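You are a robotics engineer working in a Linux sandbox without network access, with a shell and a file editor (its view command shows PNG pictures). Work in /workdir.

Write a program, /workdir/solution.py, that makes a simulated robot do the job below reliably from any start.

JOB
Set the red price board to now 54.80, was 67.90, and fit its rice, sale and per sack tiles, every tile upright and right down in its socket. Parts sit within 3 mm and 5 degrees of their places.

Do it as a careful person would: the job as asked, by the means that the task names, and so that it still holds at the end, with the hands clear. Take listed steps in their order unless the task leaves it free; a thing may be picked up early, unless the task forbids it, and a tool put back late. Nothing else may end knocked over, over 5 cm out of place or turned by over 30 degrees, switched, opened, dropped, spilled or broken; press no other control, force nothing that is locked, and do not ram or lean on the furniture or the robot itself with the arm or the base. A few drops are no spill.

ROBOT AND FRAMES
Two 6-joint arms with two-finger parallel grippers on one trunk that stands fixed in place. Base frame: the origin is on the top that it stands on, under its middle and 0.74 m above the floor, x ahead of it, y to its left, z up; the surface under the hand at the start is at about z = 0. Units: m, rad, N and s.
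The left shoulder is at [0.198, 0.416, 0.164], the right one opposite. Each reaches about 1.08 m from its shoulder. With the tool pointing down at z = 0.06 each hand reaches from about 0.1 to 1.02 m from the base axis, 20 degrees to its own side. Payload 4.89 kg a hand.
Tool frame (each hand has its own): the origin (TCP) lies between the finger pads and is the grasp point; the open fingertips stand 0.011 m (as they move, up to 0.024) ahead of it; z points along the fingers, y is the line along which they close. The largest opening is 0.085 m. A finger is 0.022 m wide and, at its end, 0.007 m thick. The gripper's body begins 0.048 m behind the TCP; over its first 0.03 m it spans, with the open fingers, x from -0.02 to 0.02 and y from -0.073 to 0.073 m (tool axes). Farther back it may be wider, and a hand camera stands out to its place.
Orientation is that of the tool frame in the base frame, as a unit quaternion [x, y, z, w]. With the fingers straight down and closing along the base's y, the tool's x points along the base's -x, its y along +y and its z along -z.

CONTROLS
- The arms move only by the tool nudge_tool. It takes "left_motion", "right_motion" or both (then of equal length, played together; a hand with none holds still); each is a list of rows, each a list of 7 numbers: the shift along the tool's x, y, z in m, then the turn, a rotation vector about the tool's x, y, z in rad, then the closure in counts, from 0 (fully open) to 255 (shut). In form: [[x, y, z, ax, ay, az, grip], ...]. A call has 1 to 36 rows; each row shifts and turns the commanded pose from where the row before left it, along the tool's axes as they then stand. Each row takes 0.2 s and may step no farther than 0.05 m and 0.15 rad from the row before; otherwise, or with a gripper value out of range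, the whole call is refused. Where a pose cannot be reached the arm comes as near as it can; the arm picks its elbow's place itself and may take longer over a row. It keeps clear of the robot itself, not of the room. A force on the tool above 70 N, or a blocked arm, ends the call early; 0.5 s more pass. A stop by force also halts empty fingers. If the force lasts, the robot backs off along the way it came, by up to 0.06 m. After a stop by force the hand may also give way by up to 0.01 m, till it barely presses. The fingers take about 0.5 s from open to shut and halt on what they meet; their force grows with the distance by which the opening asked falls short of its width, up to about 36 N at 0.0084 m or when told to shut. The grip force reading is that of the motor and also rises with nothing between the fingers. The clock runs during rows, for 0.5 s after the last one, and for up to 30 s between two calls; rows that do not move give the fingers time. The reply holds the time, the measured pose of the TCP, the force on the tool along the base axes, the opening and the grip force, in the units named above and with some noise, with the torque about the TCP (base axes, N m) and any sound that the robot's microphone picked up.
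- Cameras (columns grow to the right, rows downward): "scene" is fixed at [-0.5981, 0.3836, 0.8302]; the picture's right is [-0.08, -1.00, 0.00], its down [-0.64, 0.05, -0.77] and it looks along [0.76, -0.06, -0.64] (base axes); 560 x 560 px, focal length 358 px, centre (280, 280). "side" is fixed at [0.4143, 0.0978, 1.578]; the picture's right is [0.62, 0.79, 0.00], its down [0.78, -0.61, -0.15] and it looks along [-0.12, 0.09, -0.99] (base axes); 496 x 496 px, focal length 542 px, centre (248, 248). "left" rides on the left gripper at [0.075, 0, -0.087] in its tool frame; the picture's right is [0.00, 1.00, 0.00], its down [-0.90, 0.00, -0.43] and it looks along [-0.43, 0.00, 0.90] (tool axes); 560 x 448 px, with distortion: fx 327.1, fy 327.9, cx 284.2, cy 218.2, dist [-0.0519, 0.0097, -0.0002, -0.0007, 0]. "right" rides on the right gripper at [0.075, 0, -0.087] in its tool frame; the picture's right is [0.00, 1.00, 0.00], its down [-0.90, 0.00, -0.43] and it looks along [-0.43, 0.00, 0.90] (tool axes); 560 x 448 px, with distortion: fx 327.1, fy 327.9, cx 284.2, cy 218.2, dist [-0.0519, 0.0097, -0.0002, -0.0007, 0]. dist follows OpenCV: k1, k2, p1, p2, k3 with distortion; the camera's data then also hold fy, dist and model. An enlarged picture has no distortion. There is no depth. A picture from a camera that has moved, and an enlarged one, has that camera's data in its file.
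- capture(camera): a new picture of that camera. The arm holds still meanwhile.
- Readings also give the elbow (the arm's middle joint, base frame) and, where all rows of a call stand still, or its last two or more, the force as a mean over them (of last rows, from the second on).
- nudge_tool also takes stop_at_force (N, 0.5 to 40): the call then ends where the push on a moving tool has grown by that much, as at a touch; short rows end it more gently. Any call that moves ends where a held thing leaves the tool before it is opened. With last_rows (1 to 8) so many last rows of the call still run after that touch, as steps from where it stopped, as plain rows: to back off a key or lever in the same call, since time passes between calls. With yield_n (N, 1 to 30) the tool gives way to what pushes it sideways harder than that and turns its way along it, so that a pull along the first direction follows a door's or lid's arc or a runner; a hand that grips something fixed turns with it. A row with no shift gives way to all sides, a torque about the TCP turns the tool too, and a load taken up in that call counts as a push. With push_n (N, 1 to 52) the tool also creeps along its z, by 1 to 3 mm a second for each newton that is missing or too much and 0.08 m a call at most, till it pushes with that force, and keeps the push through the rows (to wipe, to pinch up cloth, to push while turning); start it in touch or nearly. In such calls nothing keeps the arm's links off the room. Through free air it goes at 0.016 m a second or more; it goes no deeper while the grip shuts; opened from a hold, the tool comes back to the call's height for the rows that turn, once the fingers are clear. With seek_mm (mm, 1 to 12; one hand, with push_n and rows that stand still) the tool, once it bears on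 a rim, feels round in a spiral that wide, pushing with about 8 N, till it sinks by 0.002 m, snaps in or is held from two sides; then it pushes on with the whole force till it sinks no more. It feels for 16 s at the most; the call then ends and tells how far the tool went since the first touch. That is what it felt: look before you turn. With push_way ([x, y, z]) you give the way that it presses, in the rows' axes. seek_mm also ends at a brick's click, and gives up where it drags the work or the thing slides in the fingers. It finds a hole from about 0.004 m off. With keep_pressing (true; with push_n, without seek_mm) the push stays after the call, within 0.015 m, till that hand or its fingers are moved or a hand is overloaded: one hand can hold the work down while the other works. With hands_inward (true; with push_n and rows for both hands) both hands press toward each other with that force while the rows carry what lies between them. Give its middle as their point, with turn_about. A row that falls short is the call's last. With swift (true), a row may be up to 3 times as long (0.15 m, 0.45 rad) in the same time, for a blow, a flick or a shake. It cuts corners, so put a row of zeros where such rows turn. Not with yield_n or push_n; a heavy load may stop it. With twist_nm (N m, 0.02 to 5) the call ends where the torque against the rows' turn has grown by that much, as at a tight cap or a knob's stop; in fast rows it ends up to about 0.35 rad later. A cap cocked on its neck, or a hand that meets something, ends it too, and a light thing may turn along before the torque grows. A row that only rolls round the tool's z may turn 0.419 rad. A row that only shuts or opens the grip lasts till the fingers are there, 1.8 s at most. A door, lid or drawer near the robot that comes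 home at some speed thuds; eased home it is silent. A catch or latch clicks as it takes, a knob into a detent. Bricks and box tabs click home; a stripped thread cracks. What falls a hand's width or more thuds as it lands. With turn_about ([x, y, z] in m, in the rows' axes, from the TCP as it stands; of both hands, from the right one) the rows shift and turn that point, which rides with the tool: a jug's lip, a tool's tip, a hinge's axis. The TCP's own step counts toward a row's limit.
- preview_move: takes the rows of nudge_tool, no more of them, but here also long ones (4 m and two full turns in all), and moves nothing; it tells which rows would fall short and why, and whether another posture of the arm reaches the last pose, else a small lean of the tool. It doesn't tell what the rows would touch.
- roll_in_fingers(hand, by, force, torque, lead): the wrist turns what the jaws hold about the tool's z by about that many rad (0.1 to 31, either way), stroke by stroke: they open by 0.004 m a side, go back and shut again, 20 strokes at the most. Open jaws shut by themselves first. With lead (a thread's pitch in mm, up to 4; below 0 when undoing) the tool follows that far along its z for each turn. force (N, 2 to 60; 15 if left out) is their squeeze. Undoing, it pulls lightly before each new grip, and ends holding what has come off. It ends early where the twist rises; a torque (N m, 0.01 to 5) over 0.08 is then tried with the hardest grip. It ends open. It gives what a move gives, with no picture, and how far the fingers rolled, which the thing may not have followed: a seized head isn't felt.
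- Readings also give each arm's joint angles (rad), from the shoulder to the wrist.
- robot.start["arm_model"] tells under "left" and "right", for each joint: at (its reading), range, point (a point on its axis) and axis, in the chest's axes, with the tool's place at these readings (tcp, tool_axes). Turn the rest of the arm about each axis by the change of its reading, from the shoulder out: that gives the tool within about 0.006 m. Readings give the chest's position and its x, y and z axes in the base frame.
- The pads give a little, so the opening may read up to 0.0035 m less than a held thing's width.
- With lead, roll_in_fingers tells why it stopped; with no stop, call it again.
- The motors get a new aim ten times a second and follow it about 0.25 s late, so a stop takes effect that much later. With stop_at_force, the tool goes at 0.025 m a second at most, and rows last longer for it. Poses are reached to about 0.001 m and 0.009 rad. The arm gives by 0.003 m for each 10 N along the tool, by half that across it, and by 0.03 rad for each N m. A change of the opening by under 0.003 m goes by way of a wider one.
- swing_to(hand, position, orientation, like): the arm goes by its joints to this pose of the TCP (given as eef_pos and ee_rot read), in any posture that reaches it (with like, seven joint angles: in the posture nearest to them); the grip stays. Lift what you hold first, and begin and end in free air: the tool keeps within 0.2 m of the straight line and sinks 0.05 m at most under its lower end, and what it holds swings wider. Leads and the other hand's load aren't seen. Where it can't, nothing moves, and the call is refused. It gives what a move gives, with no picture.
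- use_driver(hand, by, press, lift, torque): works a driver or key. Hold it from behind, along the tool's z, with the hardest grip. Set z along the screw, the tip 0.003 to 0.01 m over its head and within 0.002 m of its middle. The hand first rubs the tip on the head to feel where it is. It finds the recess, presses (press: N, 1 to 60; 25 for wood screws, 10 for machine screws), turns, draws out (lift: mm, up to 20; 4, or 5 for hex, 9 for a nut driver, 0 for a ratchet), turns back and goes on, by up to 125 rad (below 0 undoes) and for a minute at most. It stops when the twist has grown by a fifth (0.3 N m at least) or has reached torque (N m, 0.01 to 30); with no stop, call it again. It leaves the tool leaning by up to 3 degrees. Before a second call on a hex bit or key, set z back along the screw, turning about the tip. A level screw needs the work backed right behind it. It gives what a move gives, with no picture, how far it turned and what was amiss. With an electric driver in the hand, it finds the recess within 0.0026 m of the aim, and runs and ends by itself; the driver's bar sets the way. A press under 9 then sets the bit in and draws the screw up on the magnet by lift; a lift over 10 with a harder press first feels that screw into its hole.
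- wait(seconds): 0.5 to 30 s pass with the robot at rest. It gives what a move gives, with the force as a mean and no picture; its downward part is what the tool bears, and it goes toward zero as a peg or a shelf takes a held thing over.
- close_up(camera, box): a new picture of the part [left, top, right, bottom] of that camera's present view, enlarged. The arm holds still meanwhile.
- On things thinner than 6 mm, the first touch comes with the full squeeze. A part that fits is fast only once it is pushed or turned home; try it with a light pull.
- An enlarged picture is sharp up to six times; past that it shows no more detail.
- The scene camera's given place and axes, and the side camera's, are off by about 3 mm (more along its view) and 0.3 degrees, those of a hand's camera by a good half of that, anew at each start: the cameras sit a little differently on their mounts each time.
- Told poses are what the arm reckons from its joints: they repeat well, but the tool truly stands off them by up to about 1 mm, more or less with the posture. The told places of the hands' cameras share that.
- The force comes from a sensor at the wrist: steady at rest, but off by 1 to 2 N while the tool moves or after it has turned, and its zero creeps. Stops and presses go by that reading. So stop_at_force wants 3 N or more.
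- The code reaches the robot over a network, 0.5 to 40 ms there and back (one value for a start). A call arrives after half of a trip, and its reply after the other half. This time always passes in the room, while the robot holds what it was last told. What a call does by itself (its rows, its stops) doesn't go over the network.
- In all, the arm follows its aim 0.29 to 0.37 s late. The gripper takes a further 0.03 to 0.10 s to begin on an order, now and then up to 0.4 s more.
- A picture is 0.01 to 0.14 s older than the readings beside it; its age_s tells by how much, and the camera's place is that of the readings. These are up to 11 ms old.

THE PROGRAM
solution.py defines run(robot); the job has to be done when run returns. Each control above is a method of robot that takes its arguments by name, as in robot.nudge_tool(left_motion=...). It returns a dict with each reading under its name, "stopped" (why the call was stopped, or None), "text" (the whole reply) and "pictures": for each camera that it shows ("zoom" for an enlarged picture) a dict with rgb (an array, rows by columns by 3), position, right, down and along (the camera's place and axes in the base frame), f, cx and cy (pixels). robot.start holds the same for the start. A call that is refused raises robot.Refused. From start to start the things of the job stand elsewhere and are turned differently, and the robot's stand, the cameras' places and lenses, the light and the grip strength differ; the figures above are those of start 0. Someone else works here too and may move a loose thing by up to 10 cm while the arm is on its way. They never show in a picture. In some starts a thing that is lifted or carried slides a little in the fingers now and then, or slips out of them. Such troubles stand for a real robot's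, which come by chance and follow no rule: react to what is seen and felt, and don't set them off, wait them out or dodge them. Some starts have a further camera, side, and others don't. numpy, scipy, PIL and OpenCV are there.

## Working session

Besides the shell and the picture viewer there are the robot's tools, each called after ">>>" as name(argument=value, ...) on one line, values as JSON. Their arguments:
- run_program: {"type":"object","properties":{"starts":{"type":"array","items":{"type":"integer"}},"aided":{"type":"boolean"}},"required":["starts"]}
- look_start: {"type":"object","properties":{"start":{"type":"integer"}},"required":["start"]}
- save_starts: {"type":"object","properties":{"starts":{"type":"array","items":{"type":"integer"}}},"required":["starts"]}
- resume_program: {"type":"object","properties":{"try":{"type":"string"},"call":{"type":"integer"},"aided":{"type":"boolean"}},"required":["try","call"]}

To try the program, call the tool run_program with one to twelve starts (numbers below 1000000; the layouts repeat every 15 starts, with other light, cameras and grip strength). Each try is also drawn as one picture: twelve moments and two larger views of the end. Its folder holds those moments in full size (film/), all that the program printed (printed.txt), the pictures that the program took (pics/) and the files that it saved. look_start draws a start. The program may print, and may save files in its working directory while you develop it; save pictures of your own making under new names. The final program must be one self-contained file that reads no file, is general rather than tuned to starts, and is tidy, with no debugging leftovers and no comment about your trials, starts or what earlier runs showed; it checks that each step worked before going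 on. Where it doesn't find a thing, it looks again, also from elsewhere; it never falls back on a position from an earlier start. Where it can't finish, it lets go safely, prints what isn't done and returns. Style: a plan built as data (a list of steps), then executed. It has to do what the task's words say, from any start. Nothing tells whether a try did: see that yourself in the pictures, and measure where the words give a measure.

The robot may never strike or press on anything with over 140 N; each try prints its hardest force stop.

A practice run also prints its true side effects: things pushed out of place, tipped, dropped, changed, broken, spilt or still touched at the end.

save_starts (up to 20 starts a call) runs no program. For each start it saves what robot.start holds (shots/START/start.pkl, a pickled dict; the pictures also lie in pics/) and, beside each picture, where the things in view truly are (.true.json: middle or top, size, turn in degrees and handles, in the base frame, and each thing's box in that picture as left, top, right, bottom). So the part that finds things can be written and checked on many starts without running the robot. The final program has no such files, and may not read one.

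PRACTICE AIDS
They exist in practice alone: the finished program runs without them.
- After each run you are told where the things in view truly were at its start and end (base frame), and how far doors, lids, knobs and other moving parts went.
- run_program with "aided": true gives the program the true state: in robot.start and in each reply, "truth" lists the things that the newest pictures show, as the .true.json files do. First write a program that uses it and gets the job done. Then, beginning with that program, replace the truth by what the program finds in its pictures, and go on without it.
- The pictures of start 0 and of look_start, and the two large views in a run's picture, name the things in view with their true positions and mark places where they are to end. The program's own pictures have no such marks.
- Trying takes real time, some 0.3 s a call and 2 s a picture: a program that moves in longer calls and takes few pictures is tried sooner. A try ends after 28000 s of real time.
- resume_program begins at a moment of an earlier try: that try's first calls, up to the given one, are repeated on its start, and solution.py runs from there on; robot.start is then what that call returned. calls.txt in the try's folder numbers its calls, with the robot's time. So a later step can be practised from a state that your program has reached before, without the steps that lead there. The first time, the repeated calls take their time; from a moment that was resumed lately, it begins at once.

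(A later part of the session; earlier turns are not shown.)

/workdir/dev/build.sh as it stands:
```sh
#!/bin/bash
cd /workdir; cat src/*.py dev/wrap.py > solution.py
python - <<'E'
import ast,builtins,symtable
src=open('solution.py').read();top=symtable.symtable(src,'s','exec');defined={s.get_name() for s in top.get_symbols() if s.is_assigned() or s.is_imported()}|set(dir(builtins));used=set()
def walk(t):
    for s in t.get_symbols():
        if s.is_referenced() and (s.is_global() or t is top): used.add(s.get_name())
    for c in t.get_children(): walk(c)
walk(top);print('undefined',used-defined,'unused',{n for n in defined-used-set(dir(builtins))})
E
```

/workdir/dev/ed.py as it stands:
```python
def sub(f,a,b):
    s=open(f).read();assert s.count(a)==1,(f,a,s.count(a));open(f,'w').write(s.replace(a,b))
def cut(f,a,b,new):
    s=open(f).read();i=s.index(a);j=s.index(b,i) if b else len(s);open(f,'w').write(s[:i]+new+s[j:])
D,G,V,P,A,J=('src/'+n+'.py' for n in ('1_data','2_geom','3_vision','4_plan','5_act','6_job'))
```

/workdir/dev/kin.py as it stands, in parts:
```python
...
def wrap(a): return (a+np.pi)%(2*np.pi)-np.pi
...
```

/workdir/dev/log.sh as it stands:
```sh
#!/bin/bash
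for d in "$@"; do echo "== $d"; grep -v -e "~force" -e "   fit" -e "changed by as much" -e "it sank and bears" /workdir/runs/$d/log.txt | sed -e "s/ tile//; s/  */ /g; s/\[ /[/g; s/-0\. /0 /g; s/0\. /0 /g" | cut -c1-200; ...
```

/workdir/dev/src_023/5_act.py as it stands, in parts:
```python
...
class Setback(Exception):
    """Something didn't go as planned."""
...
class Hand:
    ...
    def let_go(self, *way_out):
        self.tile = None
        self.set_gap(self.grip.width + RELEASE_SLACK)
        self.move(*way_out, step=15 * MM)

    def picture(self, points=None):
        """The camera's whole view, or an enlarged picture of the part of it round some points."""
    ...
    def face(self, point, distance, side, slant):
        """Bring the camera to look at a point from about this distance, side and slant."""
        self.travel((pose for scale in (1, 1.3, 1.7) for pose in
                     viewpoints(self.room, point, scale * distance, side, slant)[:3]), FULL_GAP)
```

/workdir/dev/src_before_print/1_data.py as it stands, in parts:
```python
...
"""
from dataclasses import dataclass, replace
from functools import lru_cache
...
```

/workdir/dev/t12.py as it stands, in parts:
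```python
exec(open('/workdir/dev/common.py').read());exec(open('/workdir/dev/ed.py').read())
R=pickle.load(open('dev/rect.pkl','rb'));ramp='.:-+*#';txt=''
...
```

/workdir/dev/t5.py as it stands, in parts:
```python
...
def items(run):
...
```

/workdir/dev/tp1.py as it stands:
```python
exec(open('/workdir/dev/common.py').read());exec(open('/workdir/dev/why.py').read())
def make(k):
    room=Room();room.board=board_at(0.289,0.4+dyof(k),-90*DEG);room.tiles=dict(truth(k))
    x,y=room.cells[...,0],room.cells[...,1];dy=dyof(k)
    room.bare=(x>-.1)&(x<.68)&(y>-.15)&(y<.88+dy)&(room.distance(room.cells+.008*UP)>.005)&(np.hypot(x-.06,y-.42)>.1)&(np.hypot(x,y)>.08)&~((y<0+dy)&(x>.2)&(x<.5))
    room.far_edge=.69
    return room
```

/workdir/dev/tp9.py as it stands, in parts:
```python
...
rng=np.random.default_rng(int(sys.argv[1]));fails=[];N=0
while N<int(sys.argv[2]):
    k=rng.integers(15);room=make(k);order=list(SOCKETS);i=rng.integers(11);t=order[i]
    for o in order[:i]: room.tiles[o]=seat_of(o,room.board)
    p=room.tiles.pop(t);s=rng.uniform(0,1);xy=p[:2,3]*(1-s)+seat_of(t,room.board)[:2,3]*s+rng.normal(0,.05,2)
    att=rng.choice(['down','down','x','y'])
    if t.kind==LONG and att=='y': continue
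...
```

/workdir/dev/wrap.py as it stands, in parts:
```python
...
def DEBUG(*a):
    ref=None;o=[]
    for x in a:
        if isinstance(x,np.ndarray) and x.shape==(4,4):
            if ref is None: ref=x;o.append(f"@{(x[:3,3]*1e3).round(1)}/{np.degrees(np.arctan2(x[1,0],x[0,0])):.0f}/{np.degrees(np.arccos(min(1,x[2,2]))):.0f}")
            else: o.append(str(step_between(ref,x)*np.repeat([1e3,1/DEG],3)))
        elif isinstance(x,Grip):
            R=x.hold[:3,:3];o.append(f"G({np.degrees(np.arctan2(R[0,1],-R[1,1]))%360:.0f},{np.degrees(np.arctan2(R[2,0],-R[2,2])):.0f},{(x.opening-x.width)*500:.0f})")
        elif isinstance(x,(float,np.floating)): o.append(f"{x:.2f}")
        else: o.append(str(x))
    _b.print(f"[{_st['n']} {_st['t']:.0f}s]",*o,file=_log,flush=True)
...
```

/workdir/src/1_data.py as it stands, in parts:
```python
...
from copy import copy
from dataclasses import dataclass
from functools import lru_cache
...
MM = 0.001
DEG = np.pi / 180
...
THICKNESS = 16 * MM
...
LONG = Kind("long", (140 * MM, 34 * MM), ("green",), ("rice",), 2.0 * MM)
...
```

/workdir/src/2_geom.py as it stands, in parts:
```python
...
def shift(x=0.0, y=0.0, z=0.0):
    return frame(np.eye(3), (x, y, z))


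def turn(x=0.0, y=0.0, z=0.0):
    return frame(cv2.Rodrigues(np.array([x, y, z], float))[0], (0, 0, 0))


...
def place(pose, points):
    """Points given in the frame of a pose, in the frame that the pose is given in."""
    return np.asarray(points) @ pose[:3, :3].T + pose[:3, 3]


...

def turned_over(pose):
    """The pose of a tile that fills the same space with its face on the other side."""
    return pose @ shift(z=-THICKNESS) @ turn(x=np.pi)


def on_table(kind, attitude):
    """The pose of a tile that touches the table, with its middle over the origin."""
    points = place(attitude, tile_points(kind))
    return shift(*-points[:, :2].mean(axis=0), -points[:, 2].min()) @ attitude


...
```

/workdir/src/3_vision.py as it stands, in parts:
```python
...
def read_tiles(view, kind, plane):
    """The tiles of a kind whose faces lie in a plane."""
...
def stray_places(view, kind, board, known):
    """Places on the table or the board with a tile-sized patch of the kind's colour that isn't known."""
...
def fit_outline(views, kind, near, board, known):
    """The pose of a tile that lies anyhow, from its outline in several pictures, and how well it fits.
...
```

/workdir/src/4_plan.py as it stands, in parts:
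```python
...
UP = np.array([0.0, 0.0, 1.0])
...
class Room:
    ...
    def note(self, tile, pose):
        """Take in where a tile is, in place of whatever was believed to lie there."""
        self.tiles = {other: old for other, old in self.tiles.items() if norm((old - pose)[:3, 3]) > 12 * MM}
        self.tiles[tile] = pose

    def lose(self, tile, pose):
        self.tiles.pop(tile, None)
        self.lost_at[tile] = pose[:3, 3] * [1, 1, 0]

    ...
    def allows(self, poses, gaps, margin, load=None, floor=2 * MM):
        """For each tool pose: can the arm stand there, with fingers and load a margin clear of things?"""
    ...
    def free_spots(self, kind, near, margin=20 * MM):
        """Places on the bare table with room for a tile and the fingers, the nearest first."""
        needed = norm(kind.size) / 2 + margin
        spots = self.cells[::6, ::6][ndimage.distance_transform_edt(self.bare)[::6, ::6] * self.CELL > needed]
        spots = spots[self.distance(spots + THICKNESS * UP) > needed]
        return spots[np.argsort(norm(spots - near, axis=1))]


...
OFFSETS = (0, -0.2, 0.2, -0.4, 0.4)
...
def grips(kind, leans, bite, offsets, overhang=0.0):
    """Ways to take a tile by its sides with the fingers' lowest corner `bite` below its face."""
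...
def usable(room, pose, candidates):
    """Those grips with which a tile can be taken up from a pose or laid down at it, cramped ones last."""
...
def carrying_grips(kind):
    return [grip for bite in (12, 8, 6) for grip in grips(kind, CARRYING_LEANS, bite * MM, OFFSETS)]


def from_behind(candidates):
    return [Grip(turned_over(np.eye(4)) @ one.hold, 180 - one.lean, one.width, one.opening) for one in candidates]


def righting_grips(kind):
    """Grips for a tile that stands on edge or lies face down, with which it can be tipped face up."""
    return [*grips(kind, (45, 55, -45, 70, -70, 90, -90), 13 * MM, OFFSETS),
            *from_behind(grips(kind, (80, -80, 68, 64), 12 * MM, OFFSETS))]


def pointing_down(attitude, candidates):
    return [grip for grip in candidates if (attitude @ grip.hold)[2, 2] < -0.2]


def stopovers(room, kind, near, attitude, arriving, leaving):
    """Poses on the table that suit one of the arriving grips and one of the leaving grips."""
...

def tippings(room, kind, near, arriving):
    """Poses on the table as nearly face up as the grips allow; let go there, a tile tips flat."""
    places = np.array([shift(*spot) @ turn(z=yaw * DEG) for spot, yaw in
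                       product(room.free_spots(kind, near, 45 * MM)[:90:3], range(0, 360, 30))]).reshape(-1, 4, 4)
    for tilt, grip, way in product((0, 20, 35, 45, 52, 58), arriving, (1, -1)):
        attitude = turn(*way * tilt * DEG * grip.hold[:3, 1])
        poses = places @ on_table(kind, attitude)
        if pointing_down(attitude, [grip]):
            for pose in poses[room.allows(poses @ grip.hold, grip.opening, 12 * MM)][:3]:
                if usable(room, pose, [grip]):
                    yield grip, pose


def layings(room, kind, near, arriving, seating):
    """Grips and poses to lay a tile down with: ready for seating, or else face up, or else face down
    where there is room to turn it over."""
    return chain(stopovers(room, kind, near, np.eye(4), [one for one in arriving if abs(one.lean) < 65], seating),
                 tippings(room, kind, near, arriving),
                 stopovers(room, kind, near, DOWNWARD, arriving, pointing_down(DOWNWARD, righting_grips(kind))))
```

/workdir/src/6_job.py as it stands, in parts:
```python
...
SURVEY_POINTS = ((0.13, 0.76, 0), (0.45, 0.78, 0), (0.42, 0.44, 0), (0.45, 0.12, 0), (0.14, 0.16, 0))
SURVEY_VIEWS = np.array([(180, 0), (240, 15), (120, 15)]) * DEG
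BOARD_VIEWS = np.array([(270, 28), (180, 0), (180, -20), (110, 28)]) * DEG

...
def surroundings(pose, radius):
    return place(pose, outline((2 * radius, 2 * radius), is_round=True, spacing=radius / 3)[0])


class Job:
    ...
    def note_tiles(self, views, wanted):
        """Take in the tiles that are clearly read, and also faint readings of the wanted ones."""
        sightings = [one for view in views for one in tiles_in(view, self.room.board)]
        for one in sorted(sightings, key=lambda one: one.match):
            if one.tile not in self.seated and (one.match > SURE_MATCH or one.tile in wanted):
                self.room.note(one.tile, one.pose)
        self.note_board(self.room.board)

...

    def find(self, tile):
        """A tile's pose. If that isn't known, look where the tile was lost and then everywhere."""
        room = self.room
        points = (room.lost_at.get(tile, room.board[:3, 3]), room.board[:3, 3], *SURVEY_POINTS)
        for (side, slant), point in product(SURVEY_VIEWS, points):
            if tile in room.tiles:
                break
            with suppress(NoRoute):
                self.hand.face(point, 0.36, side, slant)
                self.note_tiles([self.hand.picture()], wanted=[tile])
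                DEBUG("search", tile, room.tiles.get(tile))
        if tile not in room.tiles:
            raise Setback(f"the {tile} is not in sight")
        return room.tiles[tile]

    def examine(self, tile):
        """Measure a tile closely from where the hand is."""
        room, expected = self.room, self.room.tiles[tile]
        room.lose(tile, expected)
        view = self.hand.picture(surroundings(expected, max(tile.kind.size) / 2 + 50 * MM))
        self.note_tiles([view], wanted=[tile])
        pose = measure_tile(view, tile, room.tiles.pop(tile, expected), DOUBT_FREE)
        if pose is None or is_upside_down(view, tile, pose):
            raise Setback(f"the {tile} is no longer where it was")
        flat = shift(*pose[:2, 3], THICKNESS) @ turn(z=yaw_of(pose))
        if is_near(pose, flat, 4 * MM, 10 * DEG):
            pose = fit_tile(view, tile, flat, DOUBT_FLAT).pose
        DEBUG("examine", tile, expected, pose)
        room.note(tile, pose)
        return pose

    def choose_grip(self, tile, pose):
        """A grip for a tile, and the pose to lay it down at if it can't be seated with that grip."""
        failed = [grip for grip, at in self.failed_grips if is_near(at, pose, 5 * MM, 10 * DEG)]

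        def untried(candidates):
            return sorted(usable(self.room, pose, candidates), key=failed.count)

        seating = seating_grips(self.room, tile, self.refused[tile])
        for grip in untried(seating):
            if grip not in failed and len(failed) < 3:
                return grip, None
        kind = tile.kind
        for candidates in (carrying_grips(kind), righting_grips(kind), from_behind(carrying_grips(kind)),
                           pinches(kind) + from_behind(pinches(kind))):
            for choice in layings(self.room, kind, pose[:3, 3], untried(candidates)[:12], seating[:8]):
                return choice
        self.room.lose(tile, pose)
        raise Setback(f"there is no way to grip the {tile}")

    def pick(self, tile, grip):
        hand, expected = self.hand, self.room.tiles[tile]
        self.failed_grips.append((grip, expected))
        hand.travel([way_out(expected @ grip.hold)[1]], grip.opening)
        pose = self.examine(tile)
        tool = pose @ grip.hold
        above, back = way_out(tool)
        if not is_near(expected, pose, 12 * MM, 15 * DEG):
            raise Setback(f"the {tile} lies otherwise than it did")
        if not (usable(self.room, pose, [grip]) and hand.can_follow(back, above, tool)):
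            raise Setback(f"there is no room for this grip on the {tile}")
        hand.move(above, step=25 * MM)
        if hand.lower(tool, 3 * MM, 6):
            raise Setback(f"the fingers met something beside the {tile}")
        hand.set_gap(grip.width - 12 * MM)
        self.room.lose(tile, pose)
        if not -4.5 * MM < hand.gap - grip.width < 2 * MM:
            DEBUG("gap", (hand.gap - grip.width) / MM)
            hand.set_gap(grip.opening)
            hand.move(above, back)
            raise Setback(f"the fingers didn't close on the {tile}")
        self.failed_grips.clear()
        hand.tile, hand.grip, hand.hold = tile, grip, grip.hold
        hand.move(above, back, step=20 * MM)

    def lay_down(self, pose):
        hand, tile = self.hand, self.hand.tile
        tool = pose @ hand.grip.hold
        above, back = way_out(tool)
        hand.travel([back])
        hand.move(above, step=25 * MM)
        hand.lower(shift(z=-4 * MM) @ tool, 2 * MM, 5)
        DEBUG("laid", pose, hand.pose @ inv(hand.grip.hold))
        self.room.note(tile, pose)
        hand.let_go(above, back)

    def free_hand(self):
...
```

```bash
cd /workdir && python - <<'E'
exec(open('dev/ed.py').read())
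sub(D,'from dataclasses import dataclass','from dataclasses import dataclass, replace')
cut(P,'def from_behind(','def pointing_down(','''def from_behind(candidates):
    return [replace(one, hold=turned_over(np.eye(4)) @ one.hold, lean=180 - one.lean) for one in candidates]


def righting_grips(kind):
    """Grips with which a tile that stands on edge or lies face down can be given a quarter turn."""
    edge = replace(kind, size=(kind.size[0], THICKNESS), is_round=False)
    edges = [shift(z=-THICKNESS / 2) @ turn(x=way * DEG) @ shift(z=kind.size[1] / 2) for way in (90, -90)]
    return [*grips(kind, (70, -70, 90, -90), 13 * MM, OFFSETS),
            *from_behind(grips(kind, (52, 45, 60, -44), 12 * MM, OFFSETS)),
            *(replace(one, hold=side @ one.hold, lean=90) for one in grips(edge, (0, 20, -20), 12 * MM, (0,))
              for side in edges if one.width == THICKNESS)]


''')
cut(P,'def tippings(','def layings(','''def tippings(room, kind, near, arriving):
    """Poses on the table from which a tile drops onto its back, or else in which it stands on edge."""
    places = np.reshape([shift(*spot) @ turn(z=yaw * DEG) for spot, yaw in
                         product(room.free_spots(kind, near, 50 * MM)[:90:3], range(0, 360, 30))], (-1, 4, 4))
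    for tilt, grip in product((0, 20, 35, 50 if kind == LONG else 90), arriving):
        axis = np.cross(UP, grip.hold[:3, 2])
        attitude = turn(*tilt * DEG * axis / (norm(axis) + 1e-9))
        if pointing_down(attitude, [grip]):
            poses = places @ on_table(kind, attitude)
            onward = pointing_down(attitude, carrying_grips(kind) if tilt == 90 else [grip])
            for pose in poses[room.allows(poses @ grip.hold, grip.opening, 12 * MM)][:12]:
                if usable(room, pose, [grip]) and len(usable(room, pose, onward)) > len(onward) // 8:
                    yield grip, pose


''')
sub(P,'''ready for seating, or else face up, or else face down
    where there is room to turn it over."""''','''ready for seating, or else nearer to face up, or else
    face down where there is room to turn it."""''')
sub(P,'''    return chain(stopovers(room, kind, near, np.eye(4), [one for one in arriving if abs(one.lean) < 65], seating),
''','''    from_above = [one for one in arriving if abs(one.lean) < 65]
    return chain(stopovers(room, kind, near, np.eye(4), from_above, seating),
''')
sub(G,'def turned_over(pose):','''def is_face_up(pose):
    return pose[2, 2] > np.cos(45 * DEG)


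def turned_over(pose):''')
sub(J,'''            if grip not in failed and len(failed) < 3:''','''            if is_face_up(pose) and grip not in failed and len(failed) < 3:''')
sub(J,'''        pose = self.examine(tile)
''','''        pose = self.examine(tile) if is_face_up(expected) else expected
''')
sub(J,'''        self.room.note(tile, pose)
        hand.let_go(above, back)
''','''        if is_face_up(pose) and pose[2, 2] > 0.99:
            self.room.note(tile, pose)
        else:
            self.room.lose(tile, pose)
        hand.let_go(above, back)
'''.replace('is_face_up(pose) and ',''))
sub(J,'''BOARD_VIEWS = np''','''STRAY_VIEWS = np.array([(180, 0), (60, 35), (180, -35), (300, 35), (180, 35)]) * DEG
BOARD_VIEWS = np''')
cut(J,'    def find(self, tile):','    def examine(','''    def find(self, tile):
        """A tile's pose. If that isn't known, look where the tile was lost and then everywhere."""
        room, ruled_out = self.room, []
        lost_at = room.lost_at.get(tile, room.board[:3, 3])
        for (side, slant), point in product(SURVEY_VIEWS, (lost_at, room.board[:3, 3], *SURVEY_POINTS)):
            if tile in room.tiles:
                break
            with suppress(NoRoute):
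                self.hand.face(point, 0.36, side, slant)
                view = self.hand.picture()
                self.note_tiles([view], wanted=[tile])
                DEBUG("search", tile, room.tiles.get(tile))
                strays = stray_places(view, tile.kind, room.board, room.tiles)
                for stray in sorted(strays, key=lambda one: norm(one - lost_at)):
                    if tile not in room.tiles and all(norm(stray - other) > 30 * MM for other in ruled_out):
                        ruled_out.append(stray)
                        self.examine_stray(tile, stray)
        if tile not in room.tiles:
            raise Setback(f"the {tile} is not in sight")
        return room.tiles[tile]

    def examine_stray(self, tile, near):
        """Look all round something of a tile's colour that shows no print: the tile may have tumbled."""
        room, views = self.room, []
        for side, slant in STRAY_VIEWS:
            with suppress(NoRoute):
                self.hand.face(near, 0.27, side, slant)
                views.append(self.hand.picture(surroundings(shift(*near), max(tile.kind.size) / 2 + 55 * MM)))
        self.note_tiles(views, wanted=())
        if tile in room.tiles or len(views) < 3:
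            return
        DEBUG("keep", dict(tile=tile, near=near, views=views, board=room.board, known=room.tiles))
        pose, quality = fit_outline(views, tile.kind, near, room.board, room.tiles)
        DEBUG("stray", tile, near / MM, len(views), pose, quality)
        if quality > 0.75:
            room.note(tile, face_side(views, tile, pose))

''')
open(V,'a').write('''

def face_side(views, tile, pose):
    """Which way round a tile lies: its face is where a print shows, or else the side that is least seen."""
    def evidence(side):
        eyes = place(inv(side), [view.pose[:3, 3] for view in views])
        facing = eyes[:, 2] / norm(eyes, axis=1)
        printed = any(one.tile == tile for view in compress(views, facing > 0.2)
                      for one in read_tiles(view, tile.kind, side))
        return printed, -facing.max()

    return max(pose, turned_over(pose), key=evidence)
''')
s=open('dev/wrap.py').read()
s=s.replace("    ref=None;o=[]\n","""    ref=None;o=[]
    if a[0]=='keep':
        d=dict(a[1]);key=lambda t:(t.kind.name,t.mark);d['tile']=key(d['tile']);d['known']={key(t):p for t,p in d['known'].items()};d['views']=[{**v.__dict__,'rgb':np.float16(v.rgb)} for v in d['views']]
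        d['truth']={t['name']:t for c in _calls[-8:] for t in c[2].get('truth') or []};_p.dump(d,open(f"stray{_st['n']}.pkl",'wb'));return
""")
open('dev/wrap.py','w').write(s)
E
export OMP_NUM_THREADS=1 OPENBLAS_NUM_THREADS=1; dev/build.sh; (timeout 550 python dev/tp9.py 1 25 > /tmp/f1 2>&1 & timeout 550 python dev/tp9.py 2 25 > /tmp/f2 2>&1; wait); cat /tmp/f1 /tmp/f2
```

```text
undefined set() unused {'_tb'}
12 small down [0.14 0.26] clear 29 lean 135 -> tilt 180 routes 1 1 3.3
6 long x [0.42 0.56] clear 16 lean 90 -> tilt 35 routes 1 1 0.3
5 round down [0.42 0.36] clear 4 lean 128 -> tilt 180 routes 1 1 8.6
7 blue down [0.25 0.26] clear 6 lean 128 -> tilt 90 routes 1 1 1.0
2 large y [0.35 0.7 ] clear 44 lean 90 -> tilt 20 routes 1 1 0.8
5 small down [0.12 0.25] clear 13 lean 135 -> tilt 90 routes 1 1 0.6
0 small down [0.15 0.36] clear 17 lean 142 -> tilt 90 routes 1 1 0.6
2 large down [0.14 0.66] clear 22 lean 128 -> tilt 90 routes 1 1 0.6
8 blue x [0.25 0.12] clear 42 lean 40 -> tilt 0 routes 1 1 0.5
8 large down [0.38 0.64] clear 35 lean 128 -> tilt 90 routes 1 1 0.5
0 large x [0.38 0.56] clear 9 lean -30 -> tilt 0 routes 1 1 0.6
9 blue y [0.47 0.33] clear 65 lean 70 -> tilt 20 routes 1 1 0.5
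11 large x [0.45 0.58] clear 38 lean -30 -> tilt 0 routes 1 1 0.5
11 round x [0.45 0.23] clear 36 lean 90 -> tilt 35 routes 1 1 1.0
2 blue down [0.29 0.24] clear 25 lean 128 -> tilt 180 routes 1 1 1.8
9 small down [0.17 0.43] clear 3 FAIL 0.5
10 small down [0.15 0.18] clear 77 lean 128 -> tilt 90 routes 1 1 0.5
8 round y [0.36 0.15] clear 56 lean 70 -> tilt 20 routes 1 1 0.7
11 blue down [0.36 0.11] clear 64 lean 128 -> tilt 180 routes 1 1 1.9
13 blue y [0.46 0.17] clear 81 lean 46 -> tilt 0 routes 1 1 0.5
0 large down [0.37 0.68] clear 14 lean 128 -> tilt 90 routes 1 1 0.6
6 large down [0.07 0.57] clear 90 lean 128 -> tilt 90 routes 1 1 0.6
10 large down [0.37 0.69] clear 61 lean 128 -> tilt 90 routes 1 1 0.5
6 blue down [0.33 0.19] clear 12 lean 128 -> tilt 180 routes 1 1 1.8
6 small x [0.14 0.31] clear 32 lean 128 -> tilt 90 routes 1 1 0.7
9 blue down [0.42 0.25] clear 88 lean 128 -> tilt 180 routes 1 1 1.9
7 small down [0.19 0.23] clear 68 lean 128 -> tilt 90 routes 1 1 0.7
7 round y [0.41 0.36] clear 4 lean -30 -> tilt 0 routes 1 1 1.0
7 round y [0.42 0.35] clear 21 lean 46 -> tilt 0 routes 1 1 0.9
4 large y [0.1  0.63] clear 62 lean 224 -> tilt 90 routes 1 1 0.5
14 large down [0.16 0.52] clear 2 lean 135 -> tilt 180 routes 1 1 1.4
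4 small y [0.21 0.32] clear 12 lean -30 -> tilt 0 routes 1 1 0.5
10 large y [0.37 0.61] clear 6 lean 90 -> tilt 35 routes 1 1 1.0
13 large y [0.13 0.68] clear 33 lean 54 -> tilt 0 routes 1 1 0.9
0 blue down [0.44 0.13] clear 111 lean 128 -> tilt 180 routes 1 1 1.9
12 small x [0.17 0.15] clear 83 lean -30 -> tilt 0 routes 1 1 0.5
5 small x [0.13 0.26] clear 99 lean 90 -> tilt 35 routes 1 1 0.5
9 large y [0.42 0.74] clear 31 lean 54 -> tilt 0 routes 1 1 0.5
4 small down [0.18 0.17] clear 47 lean 128 -> tilt 90 routes 1 1 0.5
11 long down [0.56 0.52] clear 97 lean 135 -> tilt 180 routes 1 1 0.9
11 large y [0.37 0.56] clear 9 lean 90 -> tilt 20 routes 1 1 0.6
7 blue down [0.38 0.24] clear 77 lean 128 -> tilt 180 routes 1 1 1.9
14 round x [0.41 0.36] clear 5 lean 40 -> tilt 0 routes 1 1 0.8
4 large y [0.38 0.7 ] clear 33 lean 128 -> tilt 90 routes 1 1 0.5
9 blue down [0.42 0.25] clear 90 lean 128 -> tilt 180 routes 1 1 1.8
5 small down [0.14 0.33] clear 24 lean 128 -> tilt 90 routes 1 1 0.6
9 large down [0.41 0.76] clear 46 lean 128 -> tilt 90 routes 1 1 0.5
7 round down [0.44 0.3 ] clear 41 lean 128 -> tilt 180 routes 1 1 7.8
1 large x [0.26 0.77] clear 10 lean -30 -> tilt 0 routes 1 1 0.6
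3 blue down [0.2 0.3] clear 34 lean 128 -> tilt 90 routes 1 1 0.7
```

```bash
cd /workdir && python - <<'E'
exec(open('dev/ed.py').read())
sub(P,'product((0, 20, 35, 50 if kind == LONG else 90), arriving)','product((0, 20, 35, *((45, 55, 70) if kind == LONG else (90,))), arriving)')
sub(P,'''            onward = pointing_down(attitude, carrying_grips(kind) if tilt == 90 else [grip])
''','''            onward = grips(kind, (46, -30), 12 * MM, OFFSETS[:3]) if tilt == 90 else [grip]
''')
sub(P,'len(usable(room, pose, onward)) > len(onward) // 8','usable(room, pose, onward)')
sub(P,'grips(kind, (52, 45, 60, -44), 12 * MM, OFFSETS))','grips(kind, (52, 60, 45, -44), 12 * MM, (-0.25, -0.4, 0, 0.25)))')
s=open('dev/tp9.py').read().replace("i=rng.integers(11);","i=rng.integers(7,11);").replace("'down','down','x','y'","'down','down','down','x'");open('dev/tp9b.py','w').write(s)
E
export OMP_NUM_THREADS=1 OPENBLAS_NUM_THREADS=1; dev/build.sh; (timeout 550 python dev/tp9b.py 3 14 > /tmp/f1 2>&1 & timeout 550 python dev/tp9b.py 4 14 > /tmp/f2 2>&1; wait); cat /tmp/f1 /tmp/f2; grep -c . runs/023_start35/calls.txt
```

```text
undefined set() unused {'_tb'}
12 small down [0.18 0.14] clear 63 lean 128 -> tilt 90 routes 1 1 0.5
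13 round x [0.36 0.19] clear 48 lean 90 -> tilt 35 routes 1 1 1.0
14 long down [0.42 0.72] clear 21 lean 120 -> tilt 45 routes 1 1 0.4
13 small down [0.25 0.14] clear 34 lean 128 -> tilt 90 routes 1 1 0.6
2 small x [0.23 0.28] clear 17 lean -30 -> tilt 0 routes 1 1 0.5
8 small down [0.11 0.3 ] clear 60 lean 128 -> tilt 90 routes 1 1 0.5
11 round down [0.49 0.18] clear 78 lean 128 -> tilt 90 routes 1 1 0.7
14 small down [0.2  0.29] clear 35 lean 128 -> tilt 90 routes 1 1 0.6
10 blue down [0.38 0.23] clear 12 lean 128 -> tilt 90 routes 1 1 0.5
3 round down [0.44 0.4 ] clear 28 lean 128 -> tilt 90 routes 1 1 0.7
13 round down [0.41 0.23] clear 7 lean 128 -> tilt 90 routes 1 1 0.8
3 long down [0.45 0.73] clear 75 lean 120 -> tilt 45 routes 1 1 0.3
13 long down [0.47 0.56] clear 30 lean 120 -> tilt 45 routes 1 1 0.3
7 blue down [0.32 0.28] clear 9 lean 128 -> tilt 90 routes 1 1 0.5
10 blue down [0.42 0.29] clear 5 lean 128 -> tilt 90 routes 1 1 0.6
0 long x [0.47 0.46] clear 6 lean 90 -> tilt 35 routes 1 0 8.5
5 round x [0.41 0.29] clear 59 lean -30 -> tilt 0 routes 1 1 0.9
3 round x [0.51 0.29] clear 17 lean 40 -> tilt 0 routes 1 1 0.8
7 blue down [0.37 0.25] clear 70 lean 128 -> tilt 90 routes 1 1 0.5
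8 round down [0.48 0.28] clear 64 lean 128 -> tilt 90 routes 1 1 0.8
10 long down [0.38 0.58] clear 13 lean 135 -> tilt 70 routes 1 1 0.3
7 long down [0.46 0.74] clear 83 lean 128 -> tilt 55 routes 1 1 0.3
13 round down [0.4  0.22] clear 15 lean 128 -> tilt 90 routes 1 1 0.8
14 round down [0.43 0.3 ] clear 36 lean 128 -> tilt 90 routes 1 1 0.8
9 round down [0.45 0.4 ] clear 32 lean 128 -> tilt 90 routes 1 1 0.7
0 small x [0.11 0.28] clear 65 lean -30 -> tilt 0 routes 1 1 0.6
7 blue down [0.33 0.25] clear 30 lean 128 -> tilt 90 routes 1 1 0.5
8 round down [0.45 0.27] clear 39 lean 128 -> tilt 90 routes 1 1 0.7
749
```

>>> resume_program(try="023_start33", call=951, aided=true)

```text
start 33: the program ran to its end; ended at 1408 s after 6 calls; force stops 0; side effects: none; picture: runs/024_start33/film.png
truly, at the start (base frame, m): large five tile middle [0.343, 0.825, 0.009], turned -66.0 degrees; large four tile middle [0.347, 0.73, 0.009], turned -109.0 degrees; large eight tile middle [0.178, 0.726, 0.009], turned -1.0 degrees; large zero tile middle [0.355, 0.911, 0.009], turned 28.0 degrees; small six tile middle [0.37, 0.3, 0.009], turned -165.0 degrees; small seven tile middle [0.111, 0.294, 0.009], turned 144.0 degrees; small nine tile middle [0.183, 0.125, 0.009], turned -178.0 degrees; small zero tile middle [0.258, 0.219, 0.009], turned -137.0 degrees; rice name tile middle [0.508, 0.827, 0.008], turned -175.0 degrees; per sack tile middle [0.458, 0.266, 0.008], turned -6.0 degrees; round sale tile middle [0.452, 0.376, 0.008], turned 116.0 degrees; long tongue middle [0.37, 0.055, 0.006], turned -90.0 degrees; price board middle [0.292, 0.5, 0.047], turned -90.0 degrees; short tongue middle [0.365, -0.03, 0.006], turned -90.0 degrees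; small two tile middle [0.275, 0.155, 0.009], turned -65.0 degrees; clamp knob middle [0.22, 0.01, 0.014], turned -90.0 degrees
truly, at the end (base frame, m): large five tile middle [0.26, 0.753, 0.015], turned -92.0 degrees; large four tile middle [0.289, 0.514, 0.061], turned -90.0 degrees; large eight tile middle [0.289, 0.448, 0.061], turned -90.0 degrees; large zero tile middle [0.289, 0.392, 0.061], turned -90.0 degrees; small six tile middle [0.221, 0.576, 0.036], turned -90.0 degrees; small seven tile middle [0.233, 0.338, 0.02], turned -158.0 degrees; small nine tile middle [0.221, 0.478, 0.036], turned -90.0 degrees; small zero tile middle [0.116, 0.263, 0.008], turned 33.0 degrees; rice name tile middle [0.358, 0.555, 0.085], turned -90.0 degrees; per sack tile middle [0.221, 0.389, 0.035], turned -90.0 degrees; round sale tile middle [0.358, 0.405, 0.085], turned -90.0 degrees; slipper sign middle [0.22, -0.435, 0.018], turned -84.0 degrees
[2] Trying to find the board and the tiles: there is no clear route
[2] Trying to find the board and the tiles: there is no clear route
[2] Trying to find the board and the tiles: there is no clear route
[4] Trying to find the board and the tiles: there is no clear route
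[4] Trying to find the board and the tiles: there is no clear route
[4] Trying to find the board and the tiles: there is no clear route
[4] Not done: find the board and the tiles
[4] Not done: fit the large '5' tile
[4] Not done: fit the large '4' tile
[4] Not done: fit the large '8' tile
[4] Not done: fit the large '0' tile
[4] Not done: fit the small '6' tile
[4] Not done: fit the small '7' tile
[4] Not done: fit the small '9' tile
[4] Not done: fit the small '0' tile
[4] Not done: fit the long 'rice' tile
[4] Not done: fit the round 'sale' tile
[4] Not done: fit the blue 'per sack' tile
[4] Not done: see that the board reads right
[4] Not done: take the hand away
```

```bash
cd /workdir && dev/log.sh 024_start33 | grep -v -e sits -e socket -e inhand -e touched -e lowered -e "search.*None" | head -70
```

```text
== 024_start33
[2 1376s] >>> Trying to find the board and thes: there is no clear route
[2 1376s] >>> Trying to find the board and thes: there is no clear route
[2 1376s] >>> Trying to find the board and thes: there is no clear route
[4 1408s] >>> Trying to find the board and thes: there is no clear route
[4 1408s] >>> Trying to find the board and thes: there is no clear route
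[4 1408s] >>> Trying to find the board and thes: there is no clear route
[4 1408s] >>> Not done: find the board and thes
[4 1408s] >>> Not done: fit the large '5'
[4 1408s] >>> Not done: fit the large '4'
[4 1408s] >>> Not done: fit the large '8'
[4 1408s] >>> Not done: fit the large '0'
[4 1408s] >>> Not done: fit the small '6'
[4 1408s] >>> Not done: fit the small '7'
[4 1408s] >>> Not done: fit the small '9'
[4 1408s] >>> Not done: fit the small '0'
[4 1408s] >>> Not done: fit the long 'rice'
[4 1408s] >>> Not done: fit the round 'sale'
[4 1408s] >>> Not done: fit the blue 'per sack'
[4 1408s] >>> Not done: see that the board reads right
[4 1408s] >>> Not done: take the hand away
```

```bash
cd /workdir && ls && cat dev/wrap.py && cat dev/build.sh && cat dev/drop.py && wc -l src/*.py
```

```text
dev
pics
runs
shots
solution.py
src
start0
view


# ---- development wrapper ----
import builtins as _b, pickle as _p, traceback as _tb
np.set_printoptions(linewidth=200,suppress=True,precision=1)
_log=open('log.txt','w');_st={'n':0,'t':0};_out=[];_calls=[]
def DEBUG(*a):
    ref=None;o=[]
    if a[0]=='keep':
        d=dict(a[1]);key=lambda t:(t.kind.name,t.mark);d['tile']=key(d['tile']);d['known']={key(t):p for t,p in d['known'].items()};d['views']=[{**v.__dict__,'rgb':np.float16(v.rgb)} for v in d['views']]
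        d['truth']={t['name']:t for c in _calls[-8:] for t in c[2].get('truth') or []};_p.dump(d,open(f"stray{_st['n']}.pkl",'wb'));return
    for x in a:
        if isinstance(x,np.ndarray) and x.shape==(4,4):
            if ref is None: ref=x;o.append(f"@{(x[:3,3]*1e3).round(1)}/{np.degrees(np.arctan2(x[1,0],x[0,0])):.0f}/{np.degrees(np.arccos(min(1,x[2,2]))):.0f}")
            else: o.append(str(step_between(ref,x)*np.repeat([1e3,1/DEG],3)))
        elif isinstance(x,Grip):
            R=x.hold[:3,:3];o.append(f"G({np.degrees(np.arctan2(R[0,1],-R[1,1]))%360:.0f},{np.degrees(np.arctan2(R[2,0],-R[2,2])):.0f},{(x.opening-x.width)*500:.0f})")
        elif isinstance(x,(float,np.floating)): o.append(f"{x:.2f}")
        else: o.append(str(x))
    _b.print(f"[{_st['n']} {_st['t']:.0f}s]",*o,file=_log,flush=True)
def print(*a): DEBUG('>>>',*a);_out.append(f"[{_st['n']}] "+' '.join(map(str,a))[:170])
class _Spy:
    def __init__(s,r): s._r=r;s.start=r.start;s.Refused=r.Refused
    def __getattr__(s,n):
        def call(**k):
            r=getattr(s._r,n)(**k);_st['n']+=1;_st['t']=r.get('time',_st['t'])
            _calls.append((n,k,{a:b for a,b in r.items() if a!='pictures'}))
            extra=[l for l in r['text'].split('\n') if 'sound' in l.lower() or 'heard' in l.lower()]
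            if r.get('stopped') or extra: DEBUG('   ~',n,r.get('stopped'),r.get('left_contact_force'),extra)
            elif n=='nudge_tool' and norm(r['left_contact_force'])>5: DEBUG('   ~force',r['left_contact_force'])
            return r
        return call
_run=run
def run(robot):
    if robot.start['time']>1:
        p=measured_pose(robot.start,'left');r=robot.nudge_tool(left_motion=rows_along(resampled([p,shift(.03,0,.1)@p@shift(z=-.06)],.03,.1),robot.start['left_finger_gap']))
        robot.start.update(r);robot.start['pictures']=robot.capture(camera='left')['pictures']
    try: _run(_Spy(robot))
    finally:
        _p.dump(_calls,open('calls.pkl','wb'));_b.print('\n'.join(_out)[-1500:])
#!/bin/bash
cd /workdir; cat src/*.py dev/wrap.py > solution.py
python - <<'E'
import ast,builtins,symtable
src=open('solution.py').read();top=symtable.symtable(src,'s','exec');defined={s.get_name() for s in top.get_symbols() if s.is_assigned() or s.is_imported()}|set(dir(builtins));used=set()
def walk(t):
    for s in t.get_symbols():
        if s.is_referenced() and (s.is_global() or t is top): used.add(s.get_name())
    for c in t.get_children(): walk(c)
walk(top);print('undefined',used-defined,'unused',{n for n in defined-used-set(dir(builtins))})
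E

# ---- drop injection (practice only) ----
_rng=np.random.default_rng();_dropped=set();_follow=Hand.follow
def _dropping(self,path,**o):
    t=self.tile
    if t and not o and t not in _dropped and len(path)>10 and norm((path[0]-path[-1])[:3,3])>.09:
        _dropped.add(t);k=int(_rng.integers(3,min(len(path)-4,ROWS_PER_CALL-8)))
        rows=rows_along(path[:k+4],self.asked_gap);op=rows_along(path[:2],self.grip.width+3*MM)[0][6];cl=rows[0][6]
        for r in rows[k:]: r[6]=op
        rows+=[[0]*6+[op]]*2+[[0]*6+[cl]]*3
        r=self.robot.nudge_tool(left_motion=rows);self.aim=self.pose=measured_pose(r,'left')
        DEBUG('>>> DROP',t,path[k+1]@inv(self.hold));_out.append(f'DROP {t.mark}')
        return _follow(self,[self.aim]*2)
    return _follow(self,path,**o)
Hand.follow=_dropping
ROUNDS=1
PLAN=[Step(s.aim,s.action,s.arguments,min(s.tries,4),s.essential) for s in PLAN]
  188 src/1_data.py
  146 src/2_geom.py
  531 src/3_vision.py
  418 src/4_plan.py
  126 src/5_act.py
  367 src/6_job.py
 1776 total
```

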